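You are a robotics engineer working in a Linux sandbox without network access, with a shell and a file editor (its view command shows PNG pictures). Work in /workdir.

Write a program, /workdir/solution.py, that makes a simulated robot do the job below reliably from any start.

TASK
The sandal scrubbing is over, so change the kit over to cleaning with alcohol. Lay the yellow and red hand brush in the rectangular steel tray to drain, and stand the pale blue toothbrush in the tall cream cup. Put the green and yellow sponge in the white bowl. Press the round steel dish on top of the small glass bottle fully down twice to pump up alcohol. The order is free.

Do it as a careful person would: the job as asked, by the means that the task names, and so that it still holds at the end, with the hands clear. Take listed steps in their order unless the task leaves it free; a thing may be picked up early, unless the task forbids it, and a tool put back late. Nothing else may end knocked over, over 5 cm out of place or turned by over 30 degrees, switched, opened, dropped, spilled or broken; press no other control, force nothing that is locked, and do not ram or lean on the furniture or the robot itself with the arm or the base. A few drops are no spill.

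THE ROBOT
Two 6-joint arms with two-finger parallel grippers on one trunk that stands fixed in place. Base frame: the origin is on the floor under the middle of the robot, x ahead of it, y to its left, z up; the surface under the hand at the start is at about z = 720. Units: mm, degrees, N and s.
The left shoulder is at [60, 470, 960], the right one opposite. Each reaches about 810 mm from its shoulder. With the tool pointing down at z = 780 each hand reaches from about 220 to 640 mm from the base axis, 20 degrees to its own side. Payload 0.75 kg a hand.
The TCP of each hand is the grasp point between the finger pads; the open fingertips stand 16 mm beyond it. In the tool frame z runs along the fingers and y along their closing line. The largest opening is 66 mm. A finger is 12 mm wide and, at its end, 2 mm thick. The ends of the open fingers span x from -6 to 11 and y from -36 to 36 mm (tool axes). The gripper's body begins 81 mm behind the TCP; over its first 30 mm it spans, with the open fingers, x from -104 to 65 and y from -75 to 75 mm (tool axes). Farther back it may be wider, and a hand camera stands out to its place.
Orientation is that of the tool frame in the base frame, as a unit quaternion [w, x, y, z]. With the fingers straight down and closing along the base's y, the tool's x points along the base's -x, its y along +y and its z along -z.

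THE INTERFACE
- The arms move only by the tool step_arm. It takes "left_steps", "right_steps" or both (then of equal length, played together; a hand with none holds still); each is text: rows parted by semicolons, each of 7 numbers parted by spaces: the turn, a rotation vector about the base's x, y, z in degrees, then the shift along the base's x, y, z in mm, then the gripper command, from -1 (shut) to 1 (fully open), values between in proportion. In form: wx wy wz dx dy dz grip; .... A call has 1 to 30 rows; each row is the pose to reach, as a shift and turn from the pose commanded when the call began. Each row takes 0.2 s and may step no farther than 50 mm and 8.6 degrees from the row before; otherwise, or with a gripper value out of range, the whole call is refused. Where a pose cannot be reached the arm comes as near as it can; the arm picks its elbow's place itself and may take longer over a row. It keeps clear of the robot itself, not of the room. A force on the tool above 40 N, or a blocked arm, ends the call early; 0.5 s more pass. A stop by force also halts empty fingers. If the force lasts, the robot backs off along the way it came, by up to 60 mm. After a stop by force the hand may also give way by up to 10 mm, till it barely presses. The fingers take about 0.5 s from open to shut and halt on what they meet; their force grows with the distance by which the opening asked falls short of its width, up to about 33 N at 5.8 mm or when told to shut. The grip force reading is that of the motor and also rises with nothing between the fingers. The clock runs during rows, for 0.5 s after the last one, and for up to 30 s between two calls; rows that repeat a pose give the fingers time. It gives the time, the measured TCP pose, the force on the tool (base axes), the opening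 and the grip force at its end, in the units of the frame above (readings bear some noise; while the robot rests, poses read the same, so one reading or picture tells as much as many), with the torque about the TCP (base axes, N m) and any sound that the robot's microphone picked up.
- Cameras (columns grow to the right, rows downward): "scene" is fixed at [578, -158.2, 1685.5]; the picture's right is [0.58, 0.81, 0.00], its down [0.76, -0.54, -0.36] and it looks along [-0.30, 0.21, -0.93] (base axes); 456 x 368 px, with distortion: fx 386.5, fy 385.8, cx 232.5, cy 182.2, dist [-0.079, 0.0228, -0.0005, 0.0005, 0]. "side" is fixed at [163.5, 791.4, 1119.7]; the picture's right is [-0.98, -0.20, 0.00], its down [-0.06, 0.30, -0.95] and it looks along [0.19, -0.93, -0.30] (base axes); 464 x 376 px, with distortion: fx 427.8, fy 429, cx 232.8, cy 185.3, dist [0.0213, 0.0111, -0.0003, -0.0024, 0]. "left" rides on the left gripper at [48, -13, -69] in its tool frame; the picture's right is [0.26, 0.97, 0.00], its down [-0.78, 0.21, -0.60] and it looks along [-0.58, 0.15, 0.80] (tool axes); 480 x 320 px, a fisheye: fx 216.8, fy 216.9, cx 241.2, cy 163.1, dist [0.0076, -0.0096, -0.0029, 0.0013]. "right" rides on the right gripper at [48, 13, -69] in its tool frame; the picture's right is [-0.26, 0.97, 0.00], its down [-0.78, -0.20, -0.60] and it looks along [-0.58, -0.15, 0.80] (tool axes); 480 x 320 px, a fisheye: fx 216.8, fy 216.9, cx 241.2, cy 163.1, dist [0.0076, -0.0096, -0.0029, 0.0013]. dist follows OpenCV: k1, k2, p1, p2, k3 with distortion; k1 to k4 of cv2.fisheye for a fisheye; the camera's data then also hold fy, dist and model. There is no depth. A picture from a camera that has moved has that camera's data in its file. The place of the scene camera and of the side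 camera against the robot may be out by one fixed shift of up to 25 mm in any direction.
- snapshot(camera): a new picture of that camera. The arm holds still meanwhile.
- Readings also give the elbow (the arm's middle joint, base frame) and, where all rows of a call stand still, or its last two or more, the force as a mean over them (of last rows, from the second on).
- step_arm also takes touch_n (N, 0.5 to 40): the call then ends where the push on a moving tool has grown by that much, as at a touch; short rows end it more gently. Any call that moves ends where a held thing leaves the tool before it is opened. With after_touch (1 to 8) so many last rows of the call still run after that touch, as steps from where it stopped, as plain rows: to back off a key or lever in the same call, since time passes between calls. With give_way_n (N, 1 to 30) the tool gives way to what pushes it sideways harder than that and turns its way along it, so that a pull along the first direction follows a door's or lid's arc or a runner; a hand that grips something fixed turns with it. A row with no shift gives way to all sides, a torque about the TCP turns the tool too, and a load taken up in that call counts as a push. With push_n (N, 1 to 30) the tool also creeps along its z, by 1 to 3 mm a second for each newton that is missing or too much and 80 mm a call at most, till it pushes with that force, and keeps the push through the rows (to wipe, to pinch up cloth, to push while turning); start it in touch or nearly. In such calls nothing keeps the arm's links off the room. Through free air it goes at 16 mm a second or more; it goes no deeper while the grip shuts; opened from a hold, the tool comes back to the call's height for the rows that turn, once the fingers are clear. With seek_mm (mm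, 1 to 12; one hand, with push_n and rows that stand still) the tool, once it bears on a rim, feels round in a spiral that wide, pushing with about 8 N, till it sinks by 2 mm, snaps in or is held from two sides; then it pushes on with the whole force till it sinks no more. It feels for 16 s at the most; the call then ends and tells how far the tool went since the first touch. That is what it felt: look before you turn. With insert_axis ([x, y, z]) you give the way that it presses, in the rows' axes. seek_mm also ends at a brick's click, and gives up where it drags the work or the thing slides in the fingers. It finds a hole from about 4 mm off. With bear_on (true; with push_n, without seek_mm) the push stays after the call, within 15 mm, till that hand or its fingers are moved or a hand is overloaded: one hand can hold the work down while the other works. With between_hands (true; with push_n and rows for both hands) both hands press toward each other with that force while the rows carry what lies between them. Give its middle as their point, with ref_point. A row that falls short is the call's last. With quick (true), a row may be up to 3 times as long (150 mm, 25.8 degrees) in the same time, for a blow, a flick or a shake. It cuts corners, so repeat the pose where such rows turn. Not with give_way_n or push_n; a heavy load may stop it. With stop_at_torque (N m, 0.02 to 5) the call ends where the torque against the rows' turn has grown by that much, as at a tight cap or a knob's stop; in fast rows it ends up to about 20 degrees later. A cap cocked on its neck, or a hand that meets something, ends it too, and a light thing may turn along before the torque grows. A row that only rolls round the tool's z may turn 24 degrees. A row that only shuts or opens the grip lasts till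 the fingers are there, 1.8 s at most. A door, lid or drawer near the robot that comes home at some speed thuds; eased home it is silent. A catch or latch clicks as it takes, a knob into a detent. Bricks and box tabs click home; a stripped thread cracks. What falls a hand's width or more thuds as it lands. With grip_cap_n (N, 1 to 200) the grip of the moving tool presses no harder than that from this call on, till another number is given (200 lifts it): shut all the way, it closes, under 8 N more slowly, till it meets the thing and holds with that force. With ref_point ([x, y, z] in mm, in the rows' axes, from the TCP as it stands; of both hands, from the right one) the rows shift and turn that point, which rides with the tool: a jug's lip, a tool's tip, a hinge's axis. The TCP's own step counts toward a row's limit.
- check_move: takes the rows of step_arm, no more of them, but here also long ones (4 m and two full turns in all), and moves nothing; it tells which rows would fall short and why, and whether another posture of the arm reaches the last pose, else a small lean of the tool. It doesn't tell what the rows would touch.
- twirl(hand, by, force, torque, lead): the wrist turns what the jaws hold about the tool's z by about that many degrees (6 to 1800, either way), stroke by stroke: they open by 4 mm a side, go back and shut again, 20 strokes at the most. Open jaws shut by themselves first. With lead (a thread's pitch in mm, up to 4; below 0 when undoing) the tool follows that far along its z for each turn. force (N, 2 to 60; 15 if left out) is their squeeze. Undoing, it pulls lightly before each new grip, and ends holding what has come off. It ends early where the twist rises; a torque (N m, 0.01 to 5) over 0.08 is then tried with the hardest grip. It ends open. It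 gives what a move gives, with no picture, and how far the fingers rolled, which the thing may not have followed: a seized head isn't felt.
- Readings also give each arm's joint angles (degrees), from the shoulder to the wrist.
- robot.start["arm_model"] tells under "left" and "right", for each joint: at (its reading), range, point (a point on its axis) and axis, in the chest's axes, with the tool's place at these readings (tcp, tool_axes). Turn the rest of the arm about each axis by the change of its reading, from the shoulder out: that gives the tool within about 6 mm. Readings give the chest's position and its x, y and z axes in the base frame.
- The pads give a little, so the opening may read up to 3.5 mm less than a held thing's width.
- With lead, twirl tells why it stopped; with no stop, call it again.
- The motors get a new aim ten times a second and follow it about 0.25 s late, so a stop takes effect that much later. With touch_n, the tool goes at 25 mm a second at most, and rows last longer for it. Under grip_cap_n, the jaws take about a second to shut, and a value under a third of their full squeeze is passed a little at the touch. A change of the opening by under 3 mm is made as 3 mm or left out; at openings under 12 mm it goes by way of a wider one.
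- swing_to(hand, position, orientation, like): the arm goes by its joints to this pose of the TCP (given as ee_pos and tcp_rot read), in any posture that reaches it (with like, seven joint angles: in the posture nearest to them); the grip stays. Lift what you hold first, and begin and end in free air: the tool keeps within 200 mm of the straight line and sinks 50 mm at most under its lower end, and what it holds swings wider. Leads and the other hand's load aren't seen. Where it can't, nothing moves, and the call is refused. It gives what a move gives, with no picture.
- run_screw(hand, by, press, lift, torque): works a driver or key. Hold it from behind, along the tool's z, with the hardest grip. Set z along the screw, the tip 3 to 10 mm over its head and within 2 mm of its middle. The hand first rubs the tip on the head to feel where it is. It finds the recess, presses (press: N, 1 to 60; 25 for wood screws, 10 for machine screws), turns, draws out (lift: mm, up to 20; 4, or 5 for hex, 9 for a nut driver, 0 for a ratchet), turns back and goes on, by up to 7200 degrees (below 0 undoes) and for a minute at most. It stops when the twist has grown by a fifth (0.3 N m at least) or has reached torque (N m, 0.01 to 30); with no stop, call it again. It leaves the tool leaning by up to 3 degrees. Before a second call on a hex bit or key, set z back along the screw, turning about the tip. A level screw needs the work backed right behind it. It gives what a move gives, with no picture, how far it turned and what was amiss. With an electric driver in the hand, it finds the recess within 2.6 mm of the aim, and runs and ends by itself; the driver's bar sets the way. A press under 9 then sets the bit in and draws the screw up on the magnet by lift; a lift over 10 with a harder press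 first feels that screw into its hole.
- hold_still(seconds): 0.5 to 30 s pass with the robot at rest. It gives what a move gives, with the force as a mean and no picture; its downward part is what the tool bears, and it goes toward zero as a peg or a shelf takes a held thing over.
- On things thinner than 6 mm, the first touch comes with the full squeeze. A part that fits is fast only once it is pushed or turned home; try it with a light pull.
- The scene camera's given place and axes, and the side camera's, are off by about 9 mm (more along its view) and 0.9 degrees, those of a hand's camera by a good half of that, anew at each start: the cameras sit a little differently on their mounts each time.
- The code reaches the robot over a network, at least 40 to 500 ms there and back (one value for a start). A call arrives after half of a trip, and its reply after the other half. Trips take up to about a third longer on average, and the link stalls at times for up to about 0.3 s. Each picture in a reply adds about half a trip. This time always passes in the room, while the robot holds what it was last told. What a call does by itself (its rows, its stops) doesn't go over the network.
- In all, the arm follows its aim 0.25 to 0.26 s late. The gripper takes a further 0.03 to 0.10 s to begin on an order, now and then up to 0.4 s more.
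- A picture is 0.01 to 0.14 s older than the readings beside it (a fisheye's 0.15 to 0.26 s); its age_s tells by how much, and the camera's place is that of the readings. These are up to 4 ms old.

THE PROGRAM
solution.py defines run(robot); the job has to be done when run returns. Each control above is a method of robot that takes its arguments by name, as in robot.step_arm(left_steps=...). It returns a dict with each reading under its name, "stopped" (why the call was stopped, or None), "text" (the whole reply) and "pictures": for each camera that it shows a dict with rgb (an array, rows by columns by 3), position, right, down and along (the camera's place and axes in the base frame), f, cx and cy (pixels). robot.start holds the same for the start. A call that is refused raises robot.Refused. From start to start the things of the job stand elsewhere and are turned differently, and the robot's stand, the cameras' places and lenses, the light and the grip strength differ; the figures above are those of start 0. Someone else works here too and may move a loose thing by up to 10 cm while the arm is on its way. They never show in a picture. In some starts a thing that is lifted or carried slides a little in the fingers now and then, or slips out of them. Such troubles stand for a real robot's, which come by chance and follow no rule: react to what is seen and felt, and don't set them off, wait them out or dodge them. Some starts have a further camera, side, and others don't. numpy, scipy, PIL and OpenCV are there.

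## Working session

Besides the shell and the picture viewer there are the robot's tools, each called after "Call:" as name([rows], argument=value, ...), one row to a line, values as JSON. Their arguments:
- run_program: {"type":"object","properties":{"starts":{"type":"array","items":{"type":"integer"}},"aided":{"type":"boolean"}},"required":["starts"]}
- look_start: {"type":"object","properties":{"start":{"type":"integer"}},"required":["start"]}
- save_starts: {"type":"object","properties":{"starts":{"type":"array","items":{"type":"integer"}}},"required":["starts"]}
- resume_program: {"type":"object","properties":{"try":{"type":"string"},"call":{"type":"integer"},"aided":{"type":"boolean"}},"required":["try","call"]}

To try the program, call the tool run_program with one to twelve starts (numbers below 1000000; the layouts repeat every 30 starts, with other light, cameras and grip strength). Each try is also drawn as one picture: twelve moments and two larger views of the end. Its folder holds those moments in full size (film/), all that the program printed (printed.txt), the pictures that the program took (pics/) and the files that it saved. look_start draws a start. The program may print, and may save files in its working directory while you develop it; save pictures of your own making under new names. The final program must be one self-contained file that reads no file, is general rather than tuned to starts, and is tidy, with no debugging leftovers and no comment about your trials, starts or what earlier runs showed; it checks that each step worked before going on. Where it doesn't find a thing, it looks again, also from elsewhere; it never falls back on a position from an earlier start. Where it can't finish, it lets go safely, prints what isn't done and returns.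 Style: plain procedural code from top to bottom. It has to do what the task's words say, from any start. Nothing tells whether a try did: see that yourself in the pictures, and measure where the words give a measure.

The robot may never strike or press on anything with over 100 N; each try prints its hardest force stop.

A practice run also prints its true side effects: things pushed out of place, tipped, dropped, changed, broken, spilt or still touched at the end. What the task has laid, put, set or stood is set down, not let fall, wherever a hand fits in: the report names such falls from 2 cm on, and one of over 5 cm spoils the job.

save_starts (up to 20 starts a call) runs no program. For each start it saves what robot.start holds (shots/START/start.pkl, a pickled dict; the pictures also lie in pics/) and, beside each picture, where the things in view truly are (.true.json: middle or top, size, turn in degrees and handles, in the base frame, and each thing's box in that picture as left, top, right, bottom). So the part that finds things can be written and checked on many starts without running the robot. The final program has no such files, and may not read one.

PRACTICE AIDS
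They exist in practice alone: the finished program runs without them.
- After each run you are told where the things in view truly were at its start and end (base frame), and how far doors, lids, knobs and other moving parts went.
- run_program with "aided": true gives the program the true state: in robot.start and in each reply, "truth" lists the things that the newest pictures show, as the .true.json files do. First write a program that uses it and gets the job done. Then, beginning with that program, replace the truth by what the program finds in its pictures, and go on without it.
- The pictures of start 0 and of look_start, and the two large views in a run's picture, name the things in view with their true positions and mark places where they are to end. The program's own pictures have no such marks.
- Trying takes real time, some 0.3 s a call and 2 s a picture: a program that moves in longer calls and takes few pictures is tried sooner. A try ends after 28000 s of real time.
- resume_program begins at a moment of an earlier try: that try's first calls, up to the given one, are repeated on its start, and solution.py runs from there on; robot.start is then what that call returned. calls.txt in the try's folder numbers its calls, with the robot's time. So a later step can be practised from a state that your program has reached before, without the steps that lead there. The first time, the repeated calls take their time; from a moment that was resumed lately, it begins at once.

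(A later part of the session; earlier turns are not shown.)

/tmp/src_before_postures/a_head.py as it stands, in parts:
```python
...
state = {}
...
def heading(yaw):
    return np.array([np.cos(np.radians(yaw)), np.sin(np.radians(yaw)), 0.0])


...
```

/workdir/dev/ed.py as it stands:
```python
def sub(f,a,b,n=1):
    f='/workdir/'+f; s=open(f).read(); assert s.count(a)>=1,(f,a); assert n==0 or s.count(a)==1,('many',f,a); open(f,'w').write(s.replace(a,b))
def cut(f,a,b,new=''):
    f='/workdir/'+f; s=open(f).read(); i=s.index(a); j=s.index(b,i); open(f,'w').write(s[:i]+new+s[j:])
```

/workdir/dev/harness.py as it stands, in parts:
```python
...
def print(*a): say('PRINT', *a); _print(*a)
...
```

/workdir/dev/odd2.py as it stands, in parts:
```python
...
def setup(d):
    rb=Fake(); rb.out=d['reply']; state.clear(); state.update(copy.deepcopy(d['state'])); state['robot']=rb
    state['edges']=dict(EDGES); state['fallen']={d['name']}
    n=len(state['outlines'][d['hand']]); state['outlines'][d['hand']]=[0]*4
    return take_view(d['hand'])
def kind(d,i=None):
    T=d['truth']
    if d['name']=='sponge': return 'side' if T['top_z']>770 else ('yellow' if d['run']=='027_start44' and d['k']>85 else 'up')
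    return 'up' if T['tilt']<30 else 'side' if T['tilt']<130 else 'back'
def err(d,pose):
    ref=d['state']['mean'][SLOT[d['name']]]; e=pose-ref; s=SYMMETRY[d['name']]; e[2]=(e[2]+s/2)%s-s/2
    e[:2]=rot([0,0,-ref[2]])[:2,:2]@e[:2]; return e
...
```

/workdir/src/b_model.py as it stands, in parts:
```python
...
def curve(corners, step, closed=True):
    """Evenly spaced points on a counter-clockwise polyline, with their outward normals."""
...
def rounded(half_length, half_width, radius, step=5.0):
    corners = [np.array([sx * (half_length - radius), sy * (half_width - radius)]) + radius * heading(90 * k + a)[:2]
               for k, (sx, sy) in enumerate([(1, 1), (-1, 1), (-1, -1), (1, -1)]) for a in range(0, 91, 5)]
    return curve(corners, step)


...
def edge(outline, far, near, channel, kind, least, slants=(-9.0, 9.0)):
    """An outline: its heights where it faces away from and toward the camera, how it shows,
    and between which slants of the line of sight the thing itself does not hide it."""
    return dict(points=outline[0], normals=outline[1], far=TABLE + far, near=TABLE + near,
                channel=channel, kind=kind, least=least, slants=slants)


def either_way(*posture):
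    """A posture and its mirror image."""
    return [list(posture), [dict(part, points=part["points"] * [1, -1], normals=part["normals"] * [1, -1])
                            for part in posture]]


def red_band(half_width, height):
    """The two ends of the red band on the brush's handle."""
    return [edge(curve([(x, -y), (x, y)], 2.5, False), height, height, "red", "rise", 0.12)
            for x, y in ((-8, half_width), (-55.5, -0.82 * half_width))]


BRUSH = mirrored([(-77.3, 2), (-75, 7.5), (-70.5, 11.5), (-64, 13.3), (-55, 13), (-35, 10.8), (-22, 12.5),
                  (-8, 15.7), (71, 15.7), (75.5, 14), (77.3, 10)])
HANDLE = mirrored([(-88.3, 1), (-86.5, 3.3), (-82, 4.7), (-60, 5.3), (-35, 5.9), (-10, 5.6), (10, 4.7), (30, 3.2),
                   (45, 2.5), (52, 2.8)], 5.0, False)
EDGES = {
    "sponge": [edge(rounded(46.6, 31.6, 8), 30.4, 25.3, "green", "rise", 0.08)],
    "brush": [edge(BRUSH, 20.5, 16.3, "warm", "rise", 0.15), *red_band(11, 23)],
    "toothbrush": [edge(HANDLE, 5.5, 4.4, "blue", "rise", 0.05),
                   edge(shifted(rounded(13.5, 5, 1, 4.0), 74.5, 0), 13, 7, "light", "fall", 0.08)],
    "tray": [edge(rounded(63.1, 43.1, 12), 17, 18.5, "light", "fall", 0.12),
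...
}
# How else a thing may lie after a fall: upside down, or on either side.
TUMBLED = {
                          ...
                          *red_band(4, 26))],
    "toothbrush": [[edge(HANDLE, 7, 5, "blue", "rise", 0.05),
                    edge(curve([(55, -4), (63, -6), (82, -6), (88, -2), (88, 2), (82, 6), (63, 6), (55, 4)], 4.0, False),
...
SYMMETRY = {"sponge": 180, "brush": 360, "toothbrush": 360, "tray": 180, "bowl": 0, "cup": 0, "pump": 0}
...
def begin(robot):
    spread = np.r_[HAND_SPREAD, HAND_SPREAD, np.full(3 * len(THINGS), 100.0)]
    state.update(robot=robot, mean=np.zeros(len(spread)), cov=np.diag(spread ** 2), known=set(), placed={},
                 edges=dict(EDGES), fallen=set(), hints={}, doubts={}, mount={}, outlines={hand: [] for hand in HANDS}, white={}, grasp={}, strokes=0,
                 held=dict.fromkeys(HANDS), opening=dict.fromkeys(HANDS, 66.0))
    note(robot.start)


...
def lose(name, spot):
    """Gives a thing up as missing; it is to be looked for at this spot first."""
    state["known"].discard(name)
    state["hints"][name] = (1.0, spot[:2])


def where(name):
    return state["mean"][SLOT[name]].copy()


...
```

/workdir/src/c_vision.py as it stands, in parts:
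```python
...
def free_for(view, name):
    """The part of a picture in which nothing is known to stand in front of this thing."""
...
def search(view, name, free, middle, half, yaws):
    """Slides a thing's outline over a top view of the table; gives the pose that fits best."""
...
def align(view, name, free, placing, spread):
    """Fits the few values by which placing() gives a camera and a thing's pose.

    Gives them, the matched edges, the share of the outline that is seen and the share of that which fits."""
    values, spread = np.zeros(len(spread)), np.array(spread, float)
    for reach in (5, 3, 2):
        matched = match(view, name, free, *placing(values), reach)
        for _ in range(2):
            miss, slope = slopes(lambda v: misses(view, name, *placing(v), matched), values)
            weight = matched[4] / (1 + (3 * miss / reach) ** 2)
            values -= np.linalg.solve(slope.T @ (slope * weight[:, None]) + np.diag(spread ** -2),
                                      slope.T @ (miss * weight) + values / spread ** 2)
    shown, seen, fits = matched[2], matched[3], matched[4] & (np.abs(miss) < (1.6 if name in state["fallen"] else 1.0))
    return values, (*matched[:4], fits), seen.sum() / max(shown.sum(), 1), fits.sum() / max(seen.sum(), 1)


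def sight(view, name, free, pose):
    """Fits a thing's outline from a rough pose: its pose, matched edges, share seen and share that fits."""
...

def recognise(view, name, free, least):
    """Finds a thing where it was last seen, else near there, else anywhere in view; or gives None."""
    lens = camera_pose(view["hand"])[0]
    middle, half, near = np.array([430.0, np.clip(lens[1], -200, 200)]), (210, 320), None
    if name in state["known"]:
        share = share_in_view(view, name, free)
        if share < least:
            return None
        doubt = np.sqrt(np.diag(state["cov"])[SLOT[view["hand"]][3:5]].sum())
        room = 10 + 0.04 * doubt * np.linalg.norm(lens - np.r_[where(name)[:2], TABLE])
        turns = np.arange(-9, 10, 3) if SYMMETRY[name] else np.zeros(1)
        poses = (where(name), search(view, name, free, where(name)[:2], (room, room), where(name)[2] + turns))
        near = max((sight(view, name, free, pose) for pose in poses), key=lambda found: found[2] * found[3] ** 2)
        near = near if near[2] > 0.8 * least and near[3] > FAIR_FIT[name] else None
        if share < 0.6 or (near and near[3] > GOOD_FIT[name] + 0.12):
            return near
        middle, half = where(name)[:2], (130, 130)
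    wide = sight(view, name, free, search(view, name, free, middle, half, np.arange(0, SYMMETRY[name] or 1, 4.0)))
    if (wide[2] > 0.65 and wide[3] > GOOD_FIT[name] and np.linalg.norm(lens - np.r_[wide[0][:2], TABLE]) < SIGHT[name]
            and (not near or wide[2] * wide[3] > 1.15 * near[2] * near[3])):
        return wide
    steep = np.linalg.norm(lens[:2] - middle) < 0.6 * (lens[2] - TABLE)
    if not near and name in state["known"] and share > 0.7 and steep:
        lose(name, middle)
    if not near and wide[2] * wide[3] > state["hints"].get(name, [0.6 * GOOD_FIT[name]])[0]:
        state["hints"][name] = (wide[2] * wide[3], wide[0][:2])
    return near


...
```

View /workdir/view/a.png

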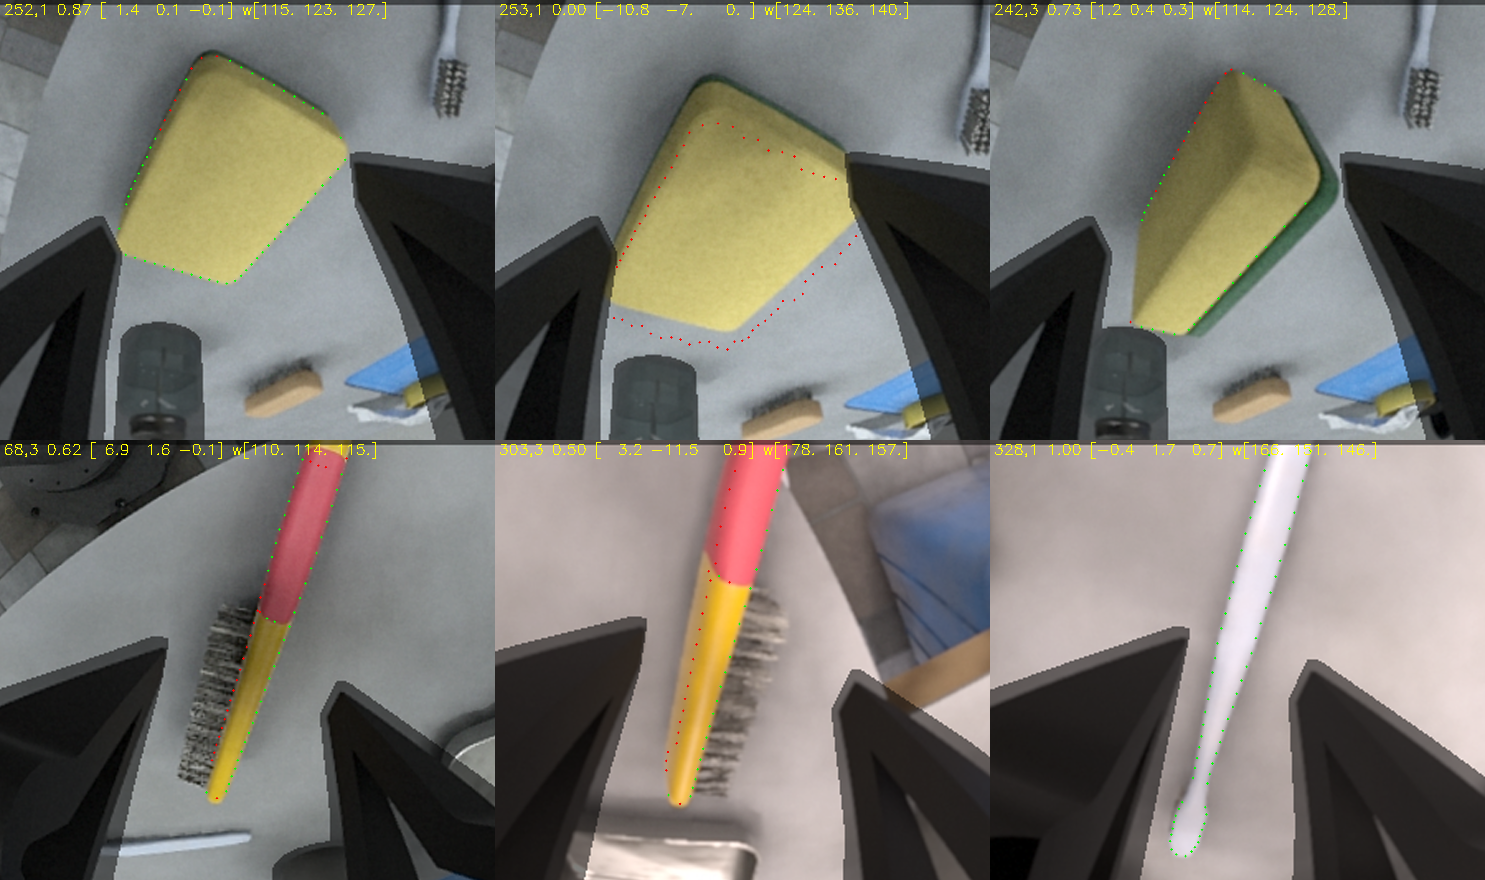

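```bash
cd /workdir && python3 - <<'E'
import sys; sys.path.insert(0,'dev')
from ed import *
cut('src/b_model.py','# How else a thing may lie','    "toothbrush": [[edge(HANDLE, 7','''# How a thing may lie once it has been lost: as before, upside down, or on either side.
POSTURES = {
    "sponge": [EDGES["sponge"], [edge(rounded(47.5, 32.5, 8), 30.5, 9, "warm", "rise", 0.12)],
               *either_way(edge(curve([(-47, 8), (-47, -16), (47, -16), (47, 8)], 5.0, False), 63, 3, "warm", "rise", 0.12),
                           edge(curve([(40, 8), (-40, 8)], 5.0, False), 65, 65, "warm", "rise", 0.12),
                           edge(curve([(40, 16), (-40, 16)], 3.0, False), 63, 3, "green", "rise", 0.06))],
    "brush": [[edge(BRUSH, 18, 14, "warm", "rise", 0.15), *red_band(11, 20)],
              [edge(BRUSH, 10, 6, "warm", "rise", 0.15), *red_band(11, 13)],
              [edge(rounded(77, 5.5, 4), 25, 7, "warm", "rise", 0.15), *red_band(4, 26)]],
''')
sub('src/b_model.py','"toothbrush": [[edge(HANDLE, 7','"toothbrush": [EDGES["toothbrush"],\n                   [edge(HANDLE, 7')
sub('src/b_model.py','fallen=set()','lost=set()')
sub('src/b_model.py','''    state["known"].discard(name)
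    state["hints"]''','''    state["known"].discard(name)
    state["lost"].add(name)
    state["hints"]''')
sub('src/b_model.py','''def where(name):''','''def exact(name):
    """Whether a thing lies so that its outline is known well enough to calibrate the arms by it."""
    return state["edges"][name] is EDGES[name]


def where(name):''')
sub('src/c_vision.py','(1.6 if name in state["fallen"] else 1.0)','(1.0 if exact(name) else 1.6)')
sub('src/c_vision.py','''def recognise(view''','''def sight_widely(view, name, free, middle, half):
    """Fits a thing at its best place in a part of the table, and in its best posture if it may have tumbled."""
    fits = []
    for state["edges"][name] in POSTURES[name] if name in state["lost"] & set(POSTURES) else [EDGES[name]]:
        pose = search(view, name, free, middle, half, np.arange(0, SYMMETRY[name] or 1, 4.0))
        fits.append((sight(view, name, free, pose), state["edges"][name]))
    found, state["edges"][name] = max(fits, key=lambda fit: fit[0][2] * fit[0][3] ** 2)
    return found


def recognise(view''')
E
cat > dev/odd4.py <<'E'
import sys; sys.path.insert(0,'/workdir/dev')
from odd2 import *
R={}; best={}
for i,d in enumerate(D):
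    if (kind(d)=='up' and i%2 and d['name']!='brush') or (len(sys.argv)>1 and d['name'] not in sys.argv[1:]): continue
    v=setup(d); n=d['name']; free=free_for(v,n); ref=where(n); F=[]
    for P in POSTURES[n]:
        state['edges'][n]=P; F.append(max((sight(v,n,free,p) for p in (ref,search(v,n,free,ref[:2],(50,50),np.arange(0,SYMMETRY[n],4.0)))),key=lambda f:f[2]*f[3]**2))
    j=int(np.argmax([f[2]*f[3]**2 for f in F])); f=F[j]
    e=err(d,f[0]); R.setdefault((n,kind(d),d['h']),[]).append(f"{j}:{f[3]:.2f}"+('' if np.abs(e).max()<10 else f'X{i}'+('f' if abs(e[2])>150 else '')))
for k in sorted(R): print(k,*R[k])
E
time python3 dev/odd4.py brush sponge
```

```text
('brush', 'back', '0') 1:0.69 0:0.81 1:0.69 1:0.68 0:0.70 0:0.73 0:0.78 0:0.84 0:0.81 0:0.79 1:0.70
('brush', 'back', '110') 1:0.94 0:1.00 0:0.86 1:0.86 1:0.83 0:1.00 0:1.00 0:1.00 0:1.00 0:0.94 0:0.83
('brush', 'back', '36') 0:0.78 0:0.87 1:0.74 1:0.76 1:0.74 0:0.87 0:0.93 0:0.91 0:0.92 0:0.81 0:0.69
('brush', 'back', '60') 0:0.83 0:0.97 0:0.75 1:0.79 1:0.79 1:0.98 1:0.93 0:0.97 0:0.96 0:0.92 1:0.75
('brush', 'back', 'far') 0:1.00X20 1:0.87 0:0.85 0:0.91 1:0.88 1:0.88 1:0.84 1:0.90 1:0.84 0:0.92 1:0.93
('brush', 'side', '0') 2:0.46 2:0.50X74f 2:0.49 2:0.33X304
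('brush', 'side', '110') 2:0.79 2:0.70 2:0.68 2:0.78
('brush', 'side', '36') 2:0.61 2:0.52 2:0.49X188 2:0.45X303
('brush', 'side', '60') 2:0.62 2:0.60 2:0.67 2:0.51
('brush', 'side', 'far') 2:0.75 2:0.70 2:0.72 2:0.97X300
('brush', 'up', '0') 0:1.00 0:1.00X169 0:0.87 0:1.00X274 0:0.93 0:0.97 1:0.59
('brush', 'up', '110') 0:1.00 0:1.00 1:0.99 0:1.00 0:1.00 0:1.00 0:0.85X286
('brush', 'up', '36') 0:1.00 0:1.00X168 0:1.00 0:1.00X273 1:1.00 0:1.00 0:0.63X288
('brush', 'up', '60') 0:1.00 0:1.00X167 0:1.00 0:1.00X272 0:1.00 0:1.00 0:0.70X287
('brush', 'up', 'far') 0:1.00 0:1.00 0:1.00 1:1.00 1:0.94 0:0.97 0:0.90
('sponge', 'side', '0') 3:0.56 3:0.56 2:0.31 3:0.38 3:0.50
('sponge', 'side', '110') 3:0.99 3:0.93 3:0.82 3:0.82
('sponge', 'side', '36') 3:0.71 3:0.75 3:0.73 3:0.76
('sponge', 'side', '60') 3:0.73 3:0.94 3:0.76 3:0.88
('sponge', 'side', 'far') 2:1.00 3:1.00 3:1.00 3:1.00
('sponge', 'up', '0') 0:0.78 0:0.89 0:0.78 0:0.69 0:0.79 0:0.81
('sponge', 'up', '110') 0:1.00 0:1.00 0:1.00 0:1.00 0:1.00 0:1.00 0:1.00
('sponge', 'up', '36') 0:0.98 0:0.98 0:0.98 0:0.96 0:0.98 0:1.00 0:0.94
('sponge', 'up', '60') 0:1.00 0:1.00 0:1.00 0:1.00 0:0.98 0:1.00
('sponge', 'up', 'far') 0:1.00 0:1.00 0:1.00 0:1.00 0:1.00 0:1.00 1:1.00
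('sponge', 'yellow', '0') 1:0.62 1:0.96 1:0.57 1:0.67
('sponge', 'yellow', '110') 1:1.00 1:1.00 1:1.00
('sponge', 'yellow', '36') 1:0.82 1:1.00 1:0.86 1:0.86
('sponge', 'yellow', '60') 1:0.93 1:1.00 1:0.98 1:0.87
('sponge', 'yellow', 'far') 1:1.00 1:1.00 1:1.00
real	0m57.694s
user	0m56.898s
sys	0m0.947s
```

```bash
cd /workdir && cat > dev/odd6.py <<'E'
import sys; sys.path.insert(0,'/workdir/dev')
from odd2 import *
S=[]
for i,d in enumerate(D):
    if d['name']=='brush' and kind(d)=='side':
        v=setup(d); S.append((d,v,free_for(v,'brush'),dict(state)))
def model(p):
    w,lean,far,near,band,wb=p
    body=curve([(-77,-2),(-70,-w),(74,-w),(77,-2),(77,2),(74,w),(-70,w),(-77,2)],5.0)
    red=[dict(g,points=g['points']+[0,lean]) for g in red_band(wb,band)]
    return either_way(edge(body,far,near,'warm','rise',0.15),*red)
def score(p,show=False):
    out=[]
    for d,v,free,st in S:
        state.clear(); state.update(st); F=[]
        for P in model(p):
            state['edges']['brush']=P
            for dy in (-5,5):
                pose=where('brush'); pose[:2]+=dy*heading(pose[2]+90)[:2]; F.append(sight(v,'brush',free,pose)[3])
        out.append(max(F))
    if show: print(np.round(np.array(out)*100).reshape(-1,5))
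    return np.mean(out)
p=np.array([5.5,2,25,7,26,4.]); step=np.array([.8,1.5,3,3,3,1]); b=score(p,True)
for it in range(4):
    for k in range(len(p)):
        for s in (1,-1):
            q=p.copy(); q[k]+=s*step[k]; c=score(q)
            if c>b+0.002: p,b=q,c; break
    print(p,b); step*=0.8
score(p,True)
E
time python3 dev/odd6.py
```

```text
[[81. 96. 63. 58. 53.]
 [73. 75. 59. 48. 52.]
 [79. 68. 64. 62. 55.]
 [91. 84. 55. 56. 37.]]
[ 4.7  2.  22.  10.  29.   3. ] 0.7932884564920604
[ 4.1  2.  24.4 12.4 29.   3.8] 0.8319801192382364
[ 4.1  2.  24.4 12.4 29.   3.8] 0.8319801192382364
[ 4.1  2.  24.4 12.4 29.   3.8] 0.8319801192382364
[[100. 100. 100.  74.  62.]
 [100. 100.  98.  79.  58.]
 [100. 100. 100. 100.  57.]
 [ 81.  85.  79.  52.  38.]]
real	0m31.654s
user	0m31.548s
sys	0m0.254s
```

```bash
cd /workdir && cat src/a_head.py src/b_model.py
```

```text
"""Puts the hand brush, the toothbrush and the sponge away and pumps the alcohol bottle twice.

The hand cameras find the things by their outlines. The same fits calibrate the arms'
joint readings, so that things and fingertips are known in one frame. Units: mm, degrees, N.
"""
from itertools import product

import cv2
import numpy as np
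from scipy.ndimage import map_coordinates
from scipy.spatial.transform import Rotation

TABLE = 720.0
UP = np.array([0.0, 0.0, 1.0])
HANDS = ("left", "right")
OTHER = {"left": "right", "right": "left"}
SIDE = {"left": -1.0, "right": 1.0}

state = {}


class Trouble(Exception):
    """A step did not work; the text says why."""


class Missing(Trouble):
    """A thing was not found anywhere on the table."""


def rot(vector):
    return cv2.Rodrigues(np.radians(np.asarray(vector, float)))[0]


def rotvec(matrix):
    return np.degrees(Rotation.from_matrix(matrix).as_rotvec())


def unit(vector):
    return vector / np.linalg.norm(vector, axis=-1, keepdims=True)


def heading(yaw):
    return np.array([np.cos(np.radians(yaw)), np.sin(np.radians(yaw)), 0.0])


def combine(frame, pose):
    """A pose (place, axes) that is given within a frame, as seen from outside it."""
    return frame[0] + frame[1] @ pose[0], frame[1] @ pose[1]


def invert(pose):
    return -pose[0] @ pose[1], pose[1].T


# ---------------------------------------------------------------- arm geometry

SHOULDER = {"left": np.array([60.0, 470.0, 960.0]), "right": np.array([60.0, -470.0, 960.0])}
UPPER_ARM, FOREARM, HAND_LENGTH, ARM_BEND = 305.9, 300.0, 200.0, 11.31
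LIMITS = np.array([[-120, 120], [-60, 68], [24, 165], [-150, 150], [14, 122], [-170, 170]], float)
WRIST_TO_TOOL = np.array([[0.0, 0.0, 1.0], [0.0, 1.0, 0.0], [-1.0, 0.0, 0.0]])
DOWN = np.diag([-1.0, 1.0, -1.0])
TIP = np.array([4.0, 0.0, 16.0])


def forward(hand, q):
    """Place and axes of the tool at these joint angles."""
    side = SIDE[hand]
    waist = rot([0, 0, side * q[0]])
    elbow = SHOULDER[hand] + waist @ rot([0, q[1] + ARM_BEND, 0]) @ (UP * UPPER_ARM)
    forearm = waist @ rot([0, q[1] + q[2] - 90, 0])
    axes = (forearm @ rot([side * q[3], 0, 0]) @ rot([0, q[4], 0]) @ rot([side * q[5], 0, 0])
            @ WRIST_TO_TOOL)
    return elbow + forearm[:, 0] * FOREARM + axes[:, 2] * HAND_LENGTH, axes


def inverse(hand, place, axes):
    """Joint angles for a tool pose; the arm is stretched toward a pose that is too far."""
    side = SIDE[hand]
    wrist = place - axes[:, 2] * HAND_LENGTH - SHOULDER[hand]
    span = np.clip(np.linalg.norm(wrist), 50.0, UPPER_ARM + FOREARM - 0.5)
    waist = np.degrees(np.arctan2(wrist[1], wrist[0]))
    rise = np.arctan2(wrist[2], np.hypot(wrist[0], wrist[1]))
    upper = np.arccos((UPPER_ARM ** 2 + span ** 2 - FOREARM ** 2) / (2 * UPPER_ARM * span))
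    lower = np.arccos((FOREARM ** 2 + span ** 2 - UPPER_ARM ** 2) / (2 * FOREARM * span))
    shoulder = 90 - np.degrees(rise + upper) - ARM_BEND
    pitch = np.degrees(lower - rise)
    m = (rot([0, 0, waist]) @ rot([0, pitch, 0])).T @ axes @ WRIST_TO_TOOL.T
    return np.array([side * waist, shoulder, pitch + 90 - shoulder,
                     side * np.degrees(np.arctan2(m[1, 0], -m[2, 0])),
                     np.degrees(np.arccos(np.clip(m[0, 0], -1, 1))),
                     side * np.degrees(np.arctan2(m[0, 1], m[0, 2]))])


# ---------------------------------------------------------------- what the things look like

def curve(corners, step, closed=True):
    """Evenly spaced points on a counter-clockwise polyline, with their outward normals."""
    corners = np.array([*corners, corners[0]] if closed else corners, float)
    along = np.r_[0, np.cumsum(np.linalg.norm(np.diff(corners, axis=0), axis=1))]
    count = round(along[-1] / step)
    at = (np.arange(count) + 0.5) * along[-1] / count
    points, ahead, behind = (np.c_[np.interp(at + d, along, corners[:, 0]), np.interp(at + d, along, corners[:, 1])]
                             for d in (0, 1, -1))
    return points, unit(ahead - behind) @ [[0, -1], [1, 0]]


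def rounded(half_length, half_width, radius, step=5.0):
    corners = [np.array([sx * (half_length - radius), sy * (half_width - radius)]) + radius * heading(90 * k + a)[:2]
               for k, (sx, sy) in enumerate([(1, 1), (-1, 1), (-1, -1), (1, -1)]) for a in range(0, 91, 5)]
    return curve(corners, step)


def ring(radius, step=5.0):
    return rounded(radius, radius, radius, step)


def shifted(outline, x, y):
    return outline[0] + [x, y], outline[1]


def mirrored(profile, step=5.0, closed=True):
    """Outline from half widths along the length, running from the +x end round to it."""
    return curve([(x, w) for x, w in profile[::-1]] + [(x, -w) for x, w in profile], step, closed)


def edge(outline, far, near, channel, kind, least, slants=(-9.0, 9.0)):
    """An outline: its heights where it faces away from and toward the camera, how it shows,
    and between which slants of the line of sight the thing itself does not hide it."""
    return dict(points=outline[0], normals=outline[1], far=TABLE + far, near=TABLE + near,
                channel=channel, kind=kind, least=least, slants=slants)


def either_way(*posture):
    """A posture and its mirror image."""
    return [list(posture), [dict(part, points=part["points"] * [1, -1], normals=part["normals"] * [1, -1])
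                            for part in posture]]


def red_band(half_width, height):
    """The two ends of the red band on the brush's handle."""
    return [edge(curve([(x, -y), (x, y)], 2.5, False), height, height, "red", "rise", 0.12)
            for x, y in ((-8, half_width), (-55.5, -0.82 * half_width))]


BRUSH = mirrored([(-77.3, 2), (-75, 7.5), (-70.5, 11.5), (-64, 13.3), (-55, 13), (-35, 10.8), (-22, 12.5),
                  (-8, 15.7), (71, 15.7), (75.5, 14), (77.3, 10)])
HANDLE = mirrored([(-88.3, 1), (-86.5, 3.3), (-82, 4.7), (-60, 5.3), (-35, 5.9), (-10, 5.6), (10, 4.7), (30, 3.2),
                   (45, 2.5), (52, 2.8)], 5.0, False)
EDGES = {
    "sponge": [edge(rounded(46.6, 31.6, 8), 30.4, 25.3, "green", "rise", 0.08)],
    "brush": [edge(BRUSH, 20.5, 16.3, "warm", "rise", 0.15), *red_band(11, 23)],
    "toothbrush": [edge(HANDLE, 5.5, 4.4, "blue", "rise", 0.05),
                   edge(shifted(rounded(13.5, 5, 1, 4.0), 74.5, 0), 13, 7, "light", "fall", 0.08)],
    "tray": [edge(rounded(63.1, 43.1, 12), 17, 18.5, "light", "fall", 0.12),
             edge(rounded(56, 36, 7, 8.0), 8, 8, "light", "rise", 0.12, (-9, 0.4))],
    "bowl": [edge(ring(54.8, 8.0), 59.4, 57.4, "light", "valley", 0.025),
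             edge(ring(53.4, 8.0), 59, 59, "light", "rise", 0.12, (-9, 0.25)),
             edge(ring(45.3, 8.0), 17.5, 17.5, "teal", "rise", 0.015, (-9, 0.1))],
    "cup": [edge(ring(37.0, 4.0), 94.2, 94.2, "light", "ridge", 0.035)],
    "pump": [edge(ring(7.2, 2.5), 96, 96, "light", "fall", 0.06),
             edge(ring(16.3, 3.0), 99.5, 99.5, "light", "any", 0.06, (-9, 0.05)),
             edge(ring(19.0, 3.0), 79, 79, "light", "rise", 0.15, (0, 9)),
             edge(ring(21.6, 3.0), 68, 68, "teal", "fall", 0.018, (-0.05, 9))],
}
# How a thing may lie once it has been lost: as before, upside down, or on either side.
POSTURES = {
    "sponge": [EDGES["sponge"], [edge(rounded(47.5, 32.5, 8), 30.5, 9, "warm", "rise", 0.12)],
               *either_way(edge(curve([(-47, 8), (-47, -16), (47, -16), (47, 8)], 5.0, False), 63, 3, "warm", "rise", 0.12),
                           edge(curve([(40, 8), (-40, 8)], 5.0, False), 65, 65, "warm", "rise", 0.12),
                           edge(curve([(40, 16), (-40, 16)], 3.0, False), 63, 3, "green", "rise", 0.06))],
    "brush": [[edge(BRUSH, 18, 14, "warm", "rise", 0.15), *red_band(11, 20)],
              [edge(BRUSH, 10, 6, "warm", "rise", 0.15), *red_band(11, 13)],
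              [edge(rounded(77, 5.5, 4), 25, 7, "warm", "rise", 0.15), *red_band(4, 26)]],
    "toothbrush": [EDGES["toothbrush"],
                   [edge(HANDLE, 7, 5, "blue", "rise", 0.05),
                    edge(curve([(55, -4), (63, -6), (82, -6), (88, -2), (88, 2), (82, 6), (63, 6), (55, 4)], 4.0, False),
                         14, 12, "blue", "rise", 0.05)],
                   *either_way(edge(curve([(-88, -4), (-84, -5.6), (-30, -4.2), (0, -2.8), (20, -2.6), (60, -4.5),
                                           (88, -4.3), (88, -0.3), (60, -0.5), (20, 3.4), (0, 4.2), (-30, 2.2),
                                           (-84, -0.4), (-88, -2)], 5.0), 8, 4, "blue", "rise", 0.05),
                               edge(curve([(87, 2), (87, 11), (61, 10.5), (61, 2)], 2.0, False), 10, 3, "light", "rise", 0.05))],
}
SYMMETRY = {"sponge": 180, "brush": 360, "toothbrush": 360, "tray": 180, "bowl": 0, "cup": 0, "pump": 0}
THINGS = tuple(EDGES)
GOAL = {"brush": "tray", "sponge": "bowl", "toothbrush": "cup"}
CONTENT = {vessel: name for name, vessel in GOAL.items()}

# The share of an outline that has to fit for a thing to be found, and to be confirmed where it was.
GOOD_FIT = {**dict.fromkeys(THINGS, 0.7), "tray": 0.65, "pump": 0.55}
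FAIR_FIT = {**dict.fromkeys(THINGS, 0.6), "tray": 0.54, "bowl": 0.4, "cup": 0.4, "pump": 0.45}
GLIMPSE = 0.12  # the least share of an outline in view by which a thing can be confirmed
SIGHT = {**dict.fromkeys(THINGS, 520), "pump": 430}

# Half length, half width, corner radius and height of the room that each thing takes up.
BULK = {"sponge": (47, 32, 8, 32), "brush": (78, 16, 8, 24), "toothbrush": (89, 6, 4, 15),
        "tray": (65, 45, 14, 18), "bowl": (55, 55, 55, 59), "cup": (38, 38, 38, 95),
        "pump": (33, 33, 33, 101)}
WIDTHS = {"brush": (12, 40), "sponge": (20, 36), "toothbrush": (2, 16)}  # finger openings that tell of a hold

# Silhouette of the finger near the hand camera and of the far one: x, outward from the pad, z.
FINGER_EDGES = np.array([[[15.85, 11.58, -15], [10.28, -0.75, 13.31], [-1.56, -0.09, 16.44], [-5.53, 0.09, -20]],
                         [[15.68, 11.55, -15], [9.09, -0.08, 15.54], [-1.06, -0.02, 15.71], [-8.76, 0.02, -20]]])
# Cuts through a finger: z, x from and to, outward from the pad from and to.
FINGER_CUTS = np.array([[16, -2, 10, 0, 2], [-15, -10, 17, 0, 13], [-42, -22, 24, 1, 24],
                        [-50, -25, 33, 2, 27], [-58, -25, 33, 3, 28], [-66, -22, 24, 6, 27],
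                        [-81, -20, 22, 8, 27]], float)


# ---------------------------------------------------------------- the estimate

# For each hand: errors of its six joint readings, of its base's place and of its camera's aim,
# and a passing error of the tool's pose. For each thing: x, y and yaw.
HAND_SPREAD = np.array([0.9, 0.6, 0.8, 2.2, 1.4, 2.2, 3, 3, 2.5, 0.3, 0.3, 0.3, 0.9, 0.9, 0.9, 0.22, 0.22, 0.18])
DRIFT = np.r_[0.02 * HAND_SPREAD, 0.02 * HAND_SPREAD, np.full(3 * len(THINGS), 0.1)]
SLOT = {hand: 18 * k + np.arange(18) for k, hand in enumerate(HANDS)}
SLOT.update({name: 36 + 3 * k + np.arange(3) for k, name in enumerate(THINGS)})


def begin(robot):
    spread = np.r_[HAND_SPREAD, HAND_SPREAD, np.full(3 * len(THINGS), 100.0)]
    state.update(robot=robot, mean=np.zeros(len(spread)), cov=np.diag(spread ** 2), known=set(), placed={},
                 edges=dict(EDGES), lost=set(), hints={}, doubts={}, mount={}, outlines={hand: [] for hand in HANDS}, white={}, grasp={}, strokes=0,
                 held=dict.fromkeys(HANDS), opening=dict.fromkeys(HANDS, 66.0))
    note(robot.start)


def note(reading):
    """Keeps the newest readings, and the joint angles that go with their tool poses."""
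    state.update(reading=reading, joints={})
    for hand in HANDS:
        axes = Rotation.from_quat(np.roll(reading[hand + "_tcp_rot"], -1)).as_matrix()
        state["joints"][hand] = inverse(hand, np.array(reading[hand + "_ee_pos"], float), axes)


def forget(slots, values, spread):
    """Starts these entries of the estimate afresh."""
    state["mean"][slots] = values
    state["cov"][slots, :] = 0
    state["cov"][:, slots] = 0
    state["cov"][slots, slots] = np.square(spread)


def lose(name, spot):
    """Gives a thing up as missing; it is to be looked for at this spot first."""
    state["known"].discard(name)
    state["lost"].add(name)
    state["hints"][name] = (1.0, spot[:2])


def exact(name):
    """Whether a thing lies so that its outline is known well enough to calibrate the arms by it."""
    return state["edges"][name] is EDGES[name]


def where(name):
    return state["mean"][SLOT[name]].copy()


def frame_of(name):
    pose = where(name)
    return np.r_[pose[:2], TABLE], rot([0, 0, pose[2]])


def joints(hand):
    return state["joints"][hand].copy()


def width(hand):
    return float(state["reading"][hand + "_width"])


def tool_pose(hand, mean=None):
    """Where the tool truly is, as far as the estimate tells."""
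    error = (state["mean"] if mean is None else mean)[SLOT[hand]]
    place, axes = forward(hand, joints(hand) + error[:6])
    return place + error[6:9] + error[12:15], rot(error[15:18]) @ axes


def joints_for(hand, place, axes):
    """The joint readings at which the tool truly has this pose."""
    error = state["mean"][SLOT[hand]]
    return inverse(hand, place - error[6:9] - error[12:15], rot(-error[15:18]) @ axes) - error[:6]


def reachable(hand, place, axes, margin=0.0):
    q = joints_for(hand, place, axes)
    return bool(np.all(q > LIMITS[:, 0] + margin) and np.all(q < LIMITS[:, 1] - margin))


def mount_pose(hand, mean=None):
    """The hand camera in the tool's frame."""
    place, axes = state["mount"][hand]
    turn = rot((state["mean"] if mean is None else mean)[SLOT[hand][9:12]])
    return TIP + turn @ (place - TIP), turn @ axes


def camera_pose(hand, mean=None):
    return combine(tool_pose(hand, mean), mount_pose(hand, mean))
```

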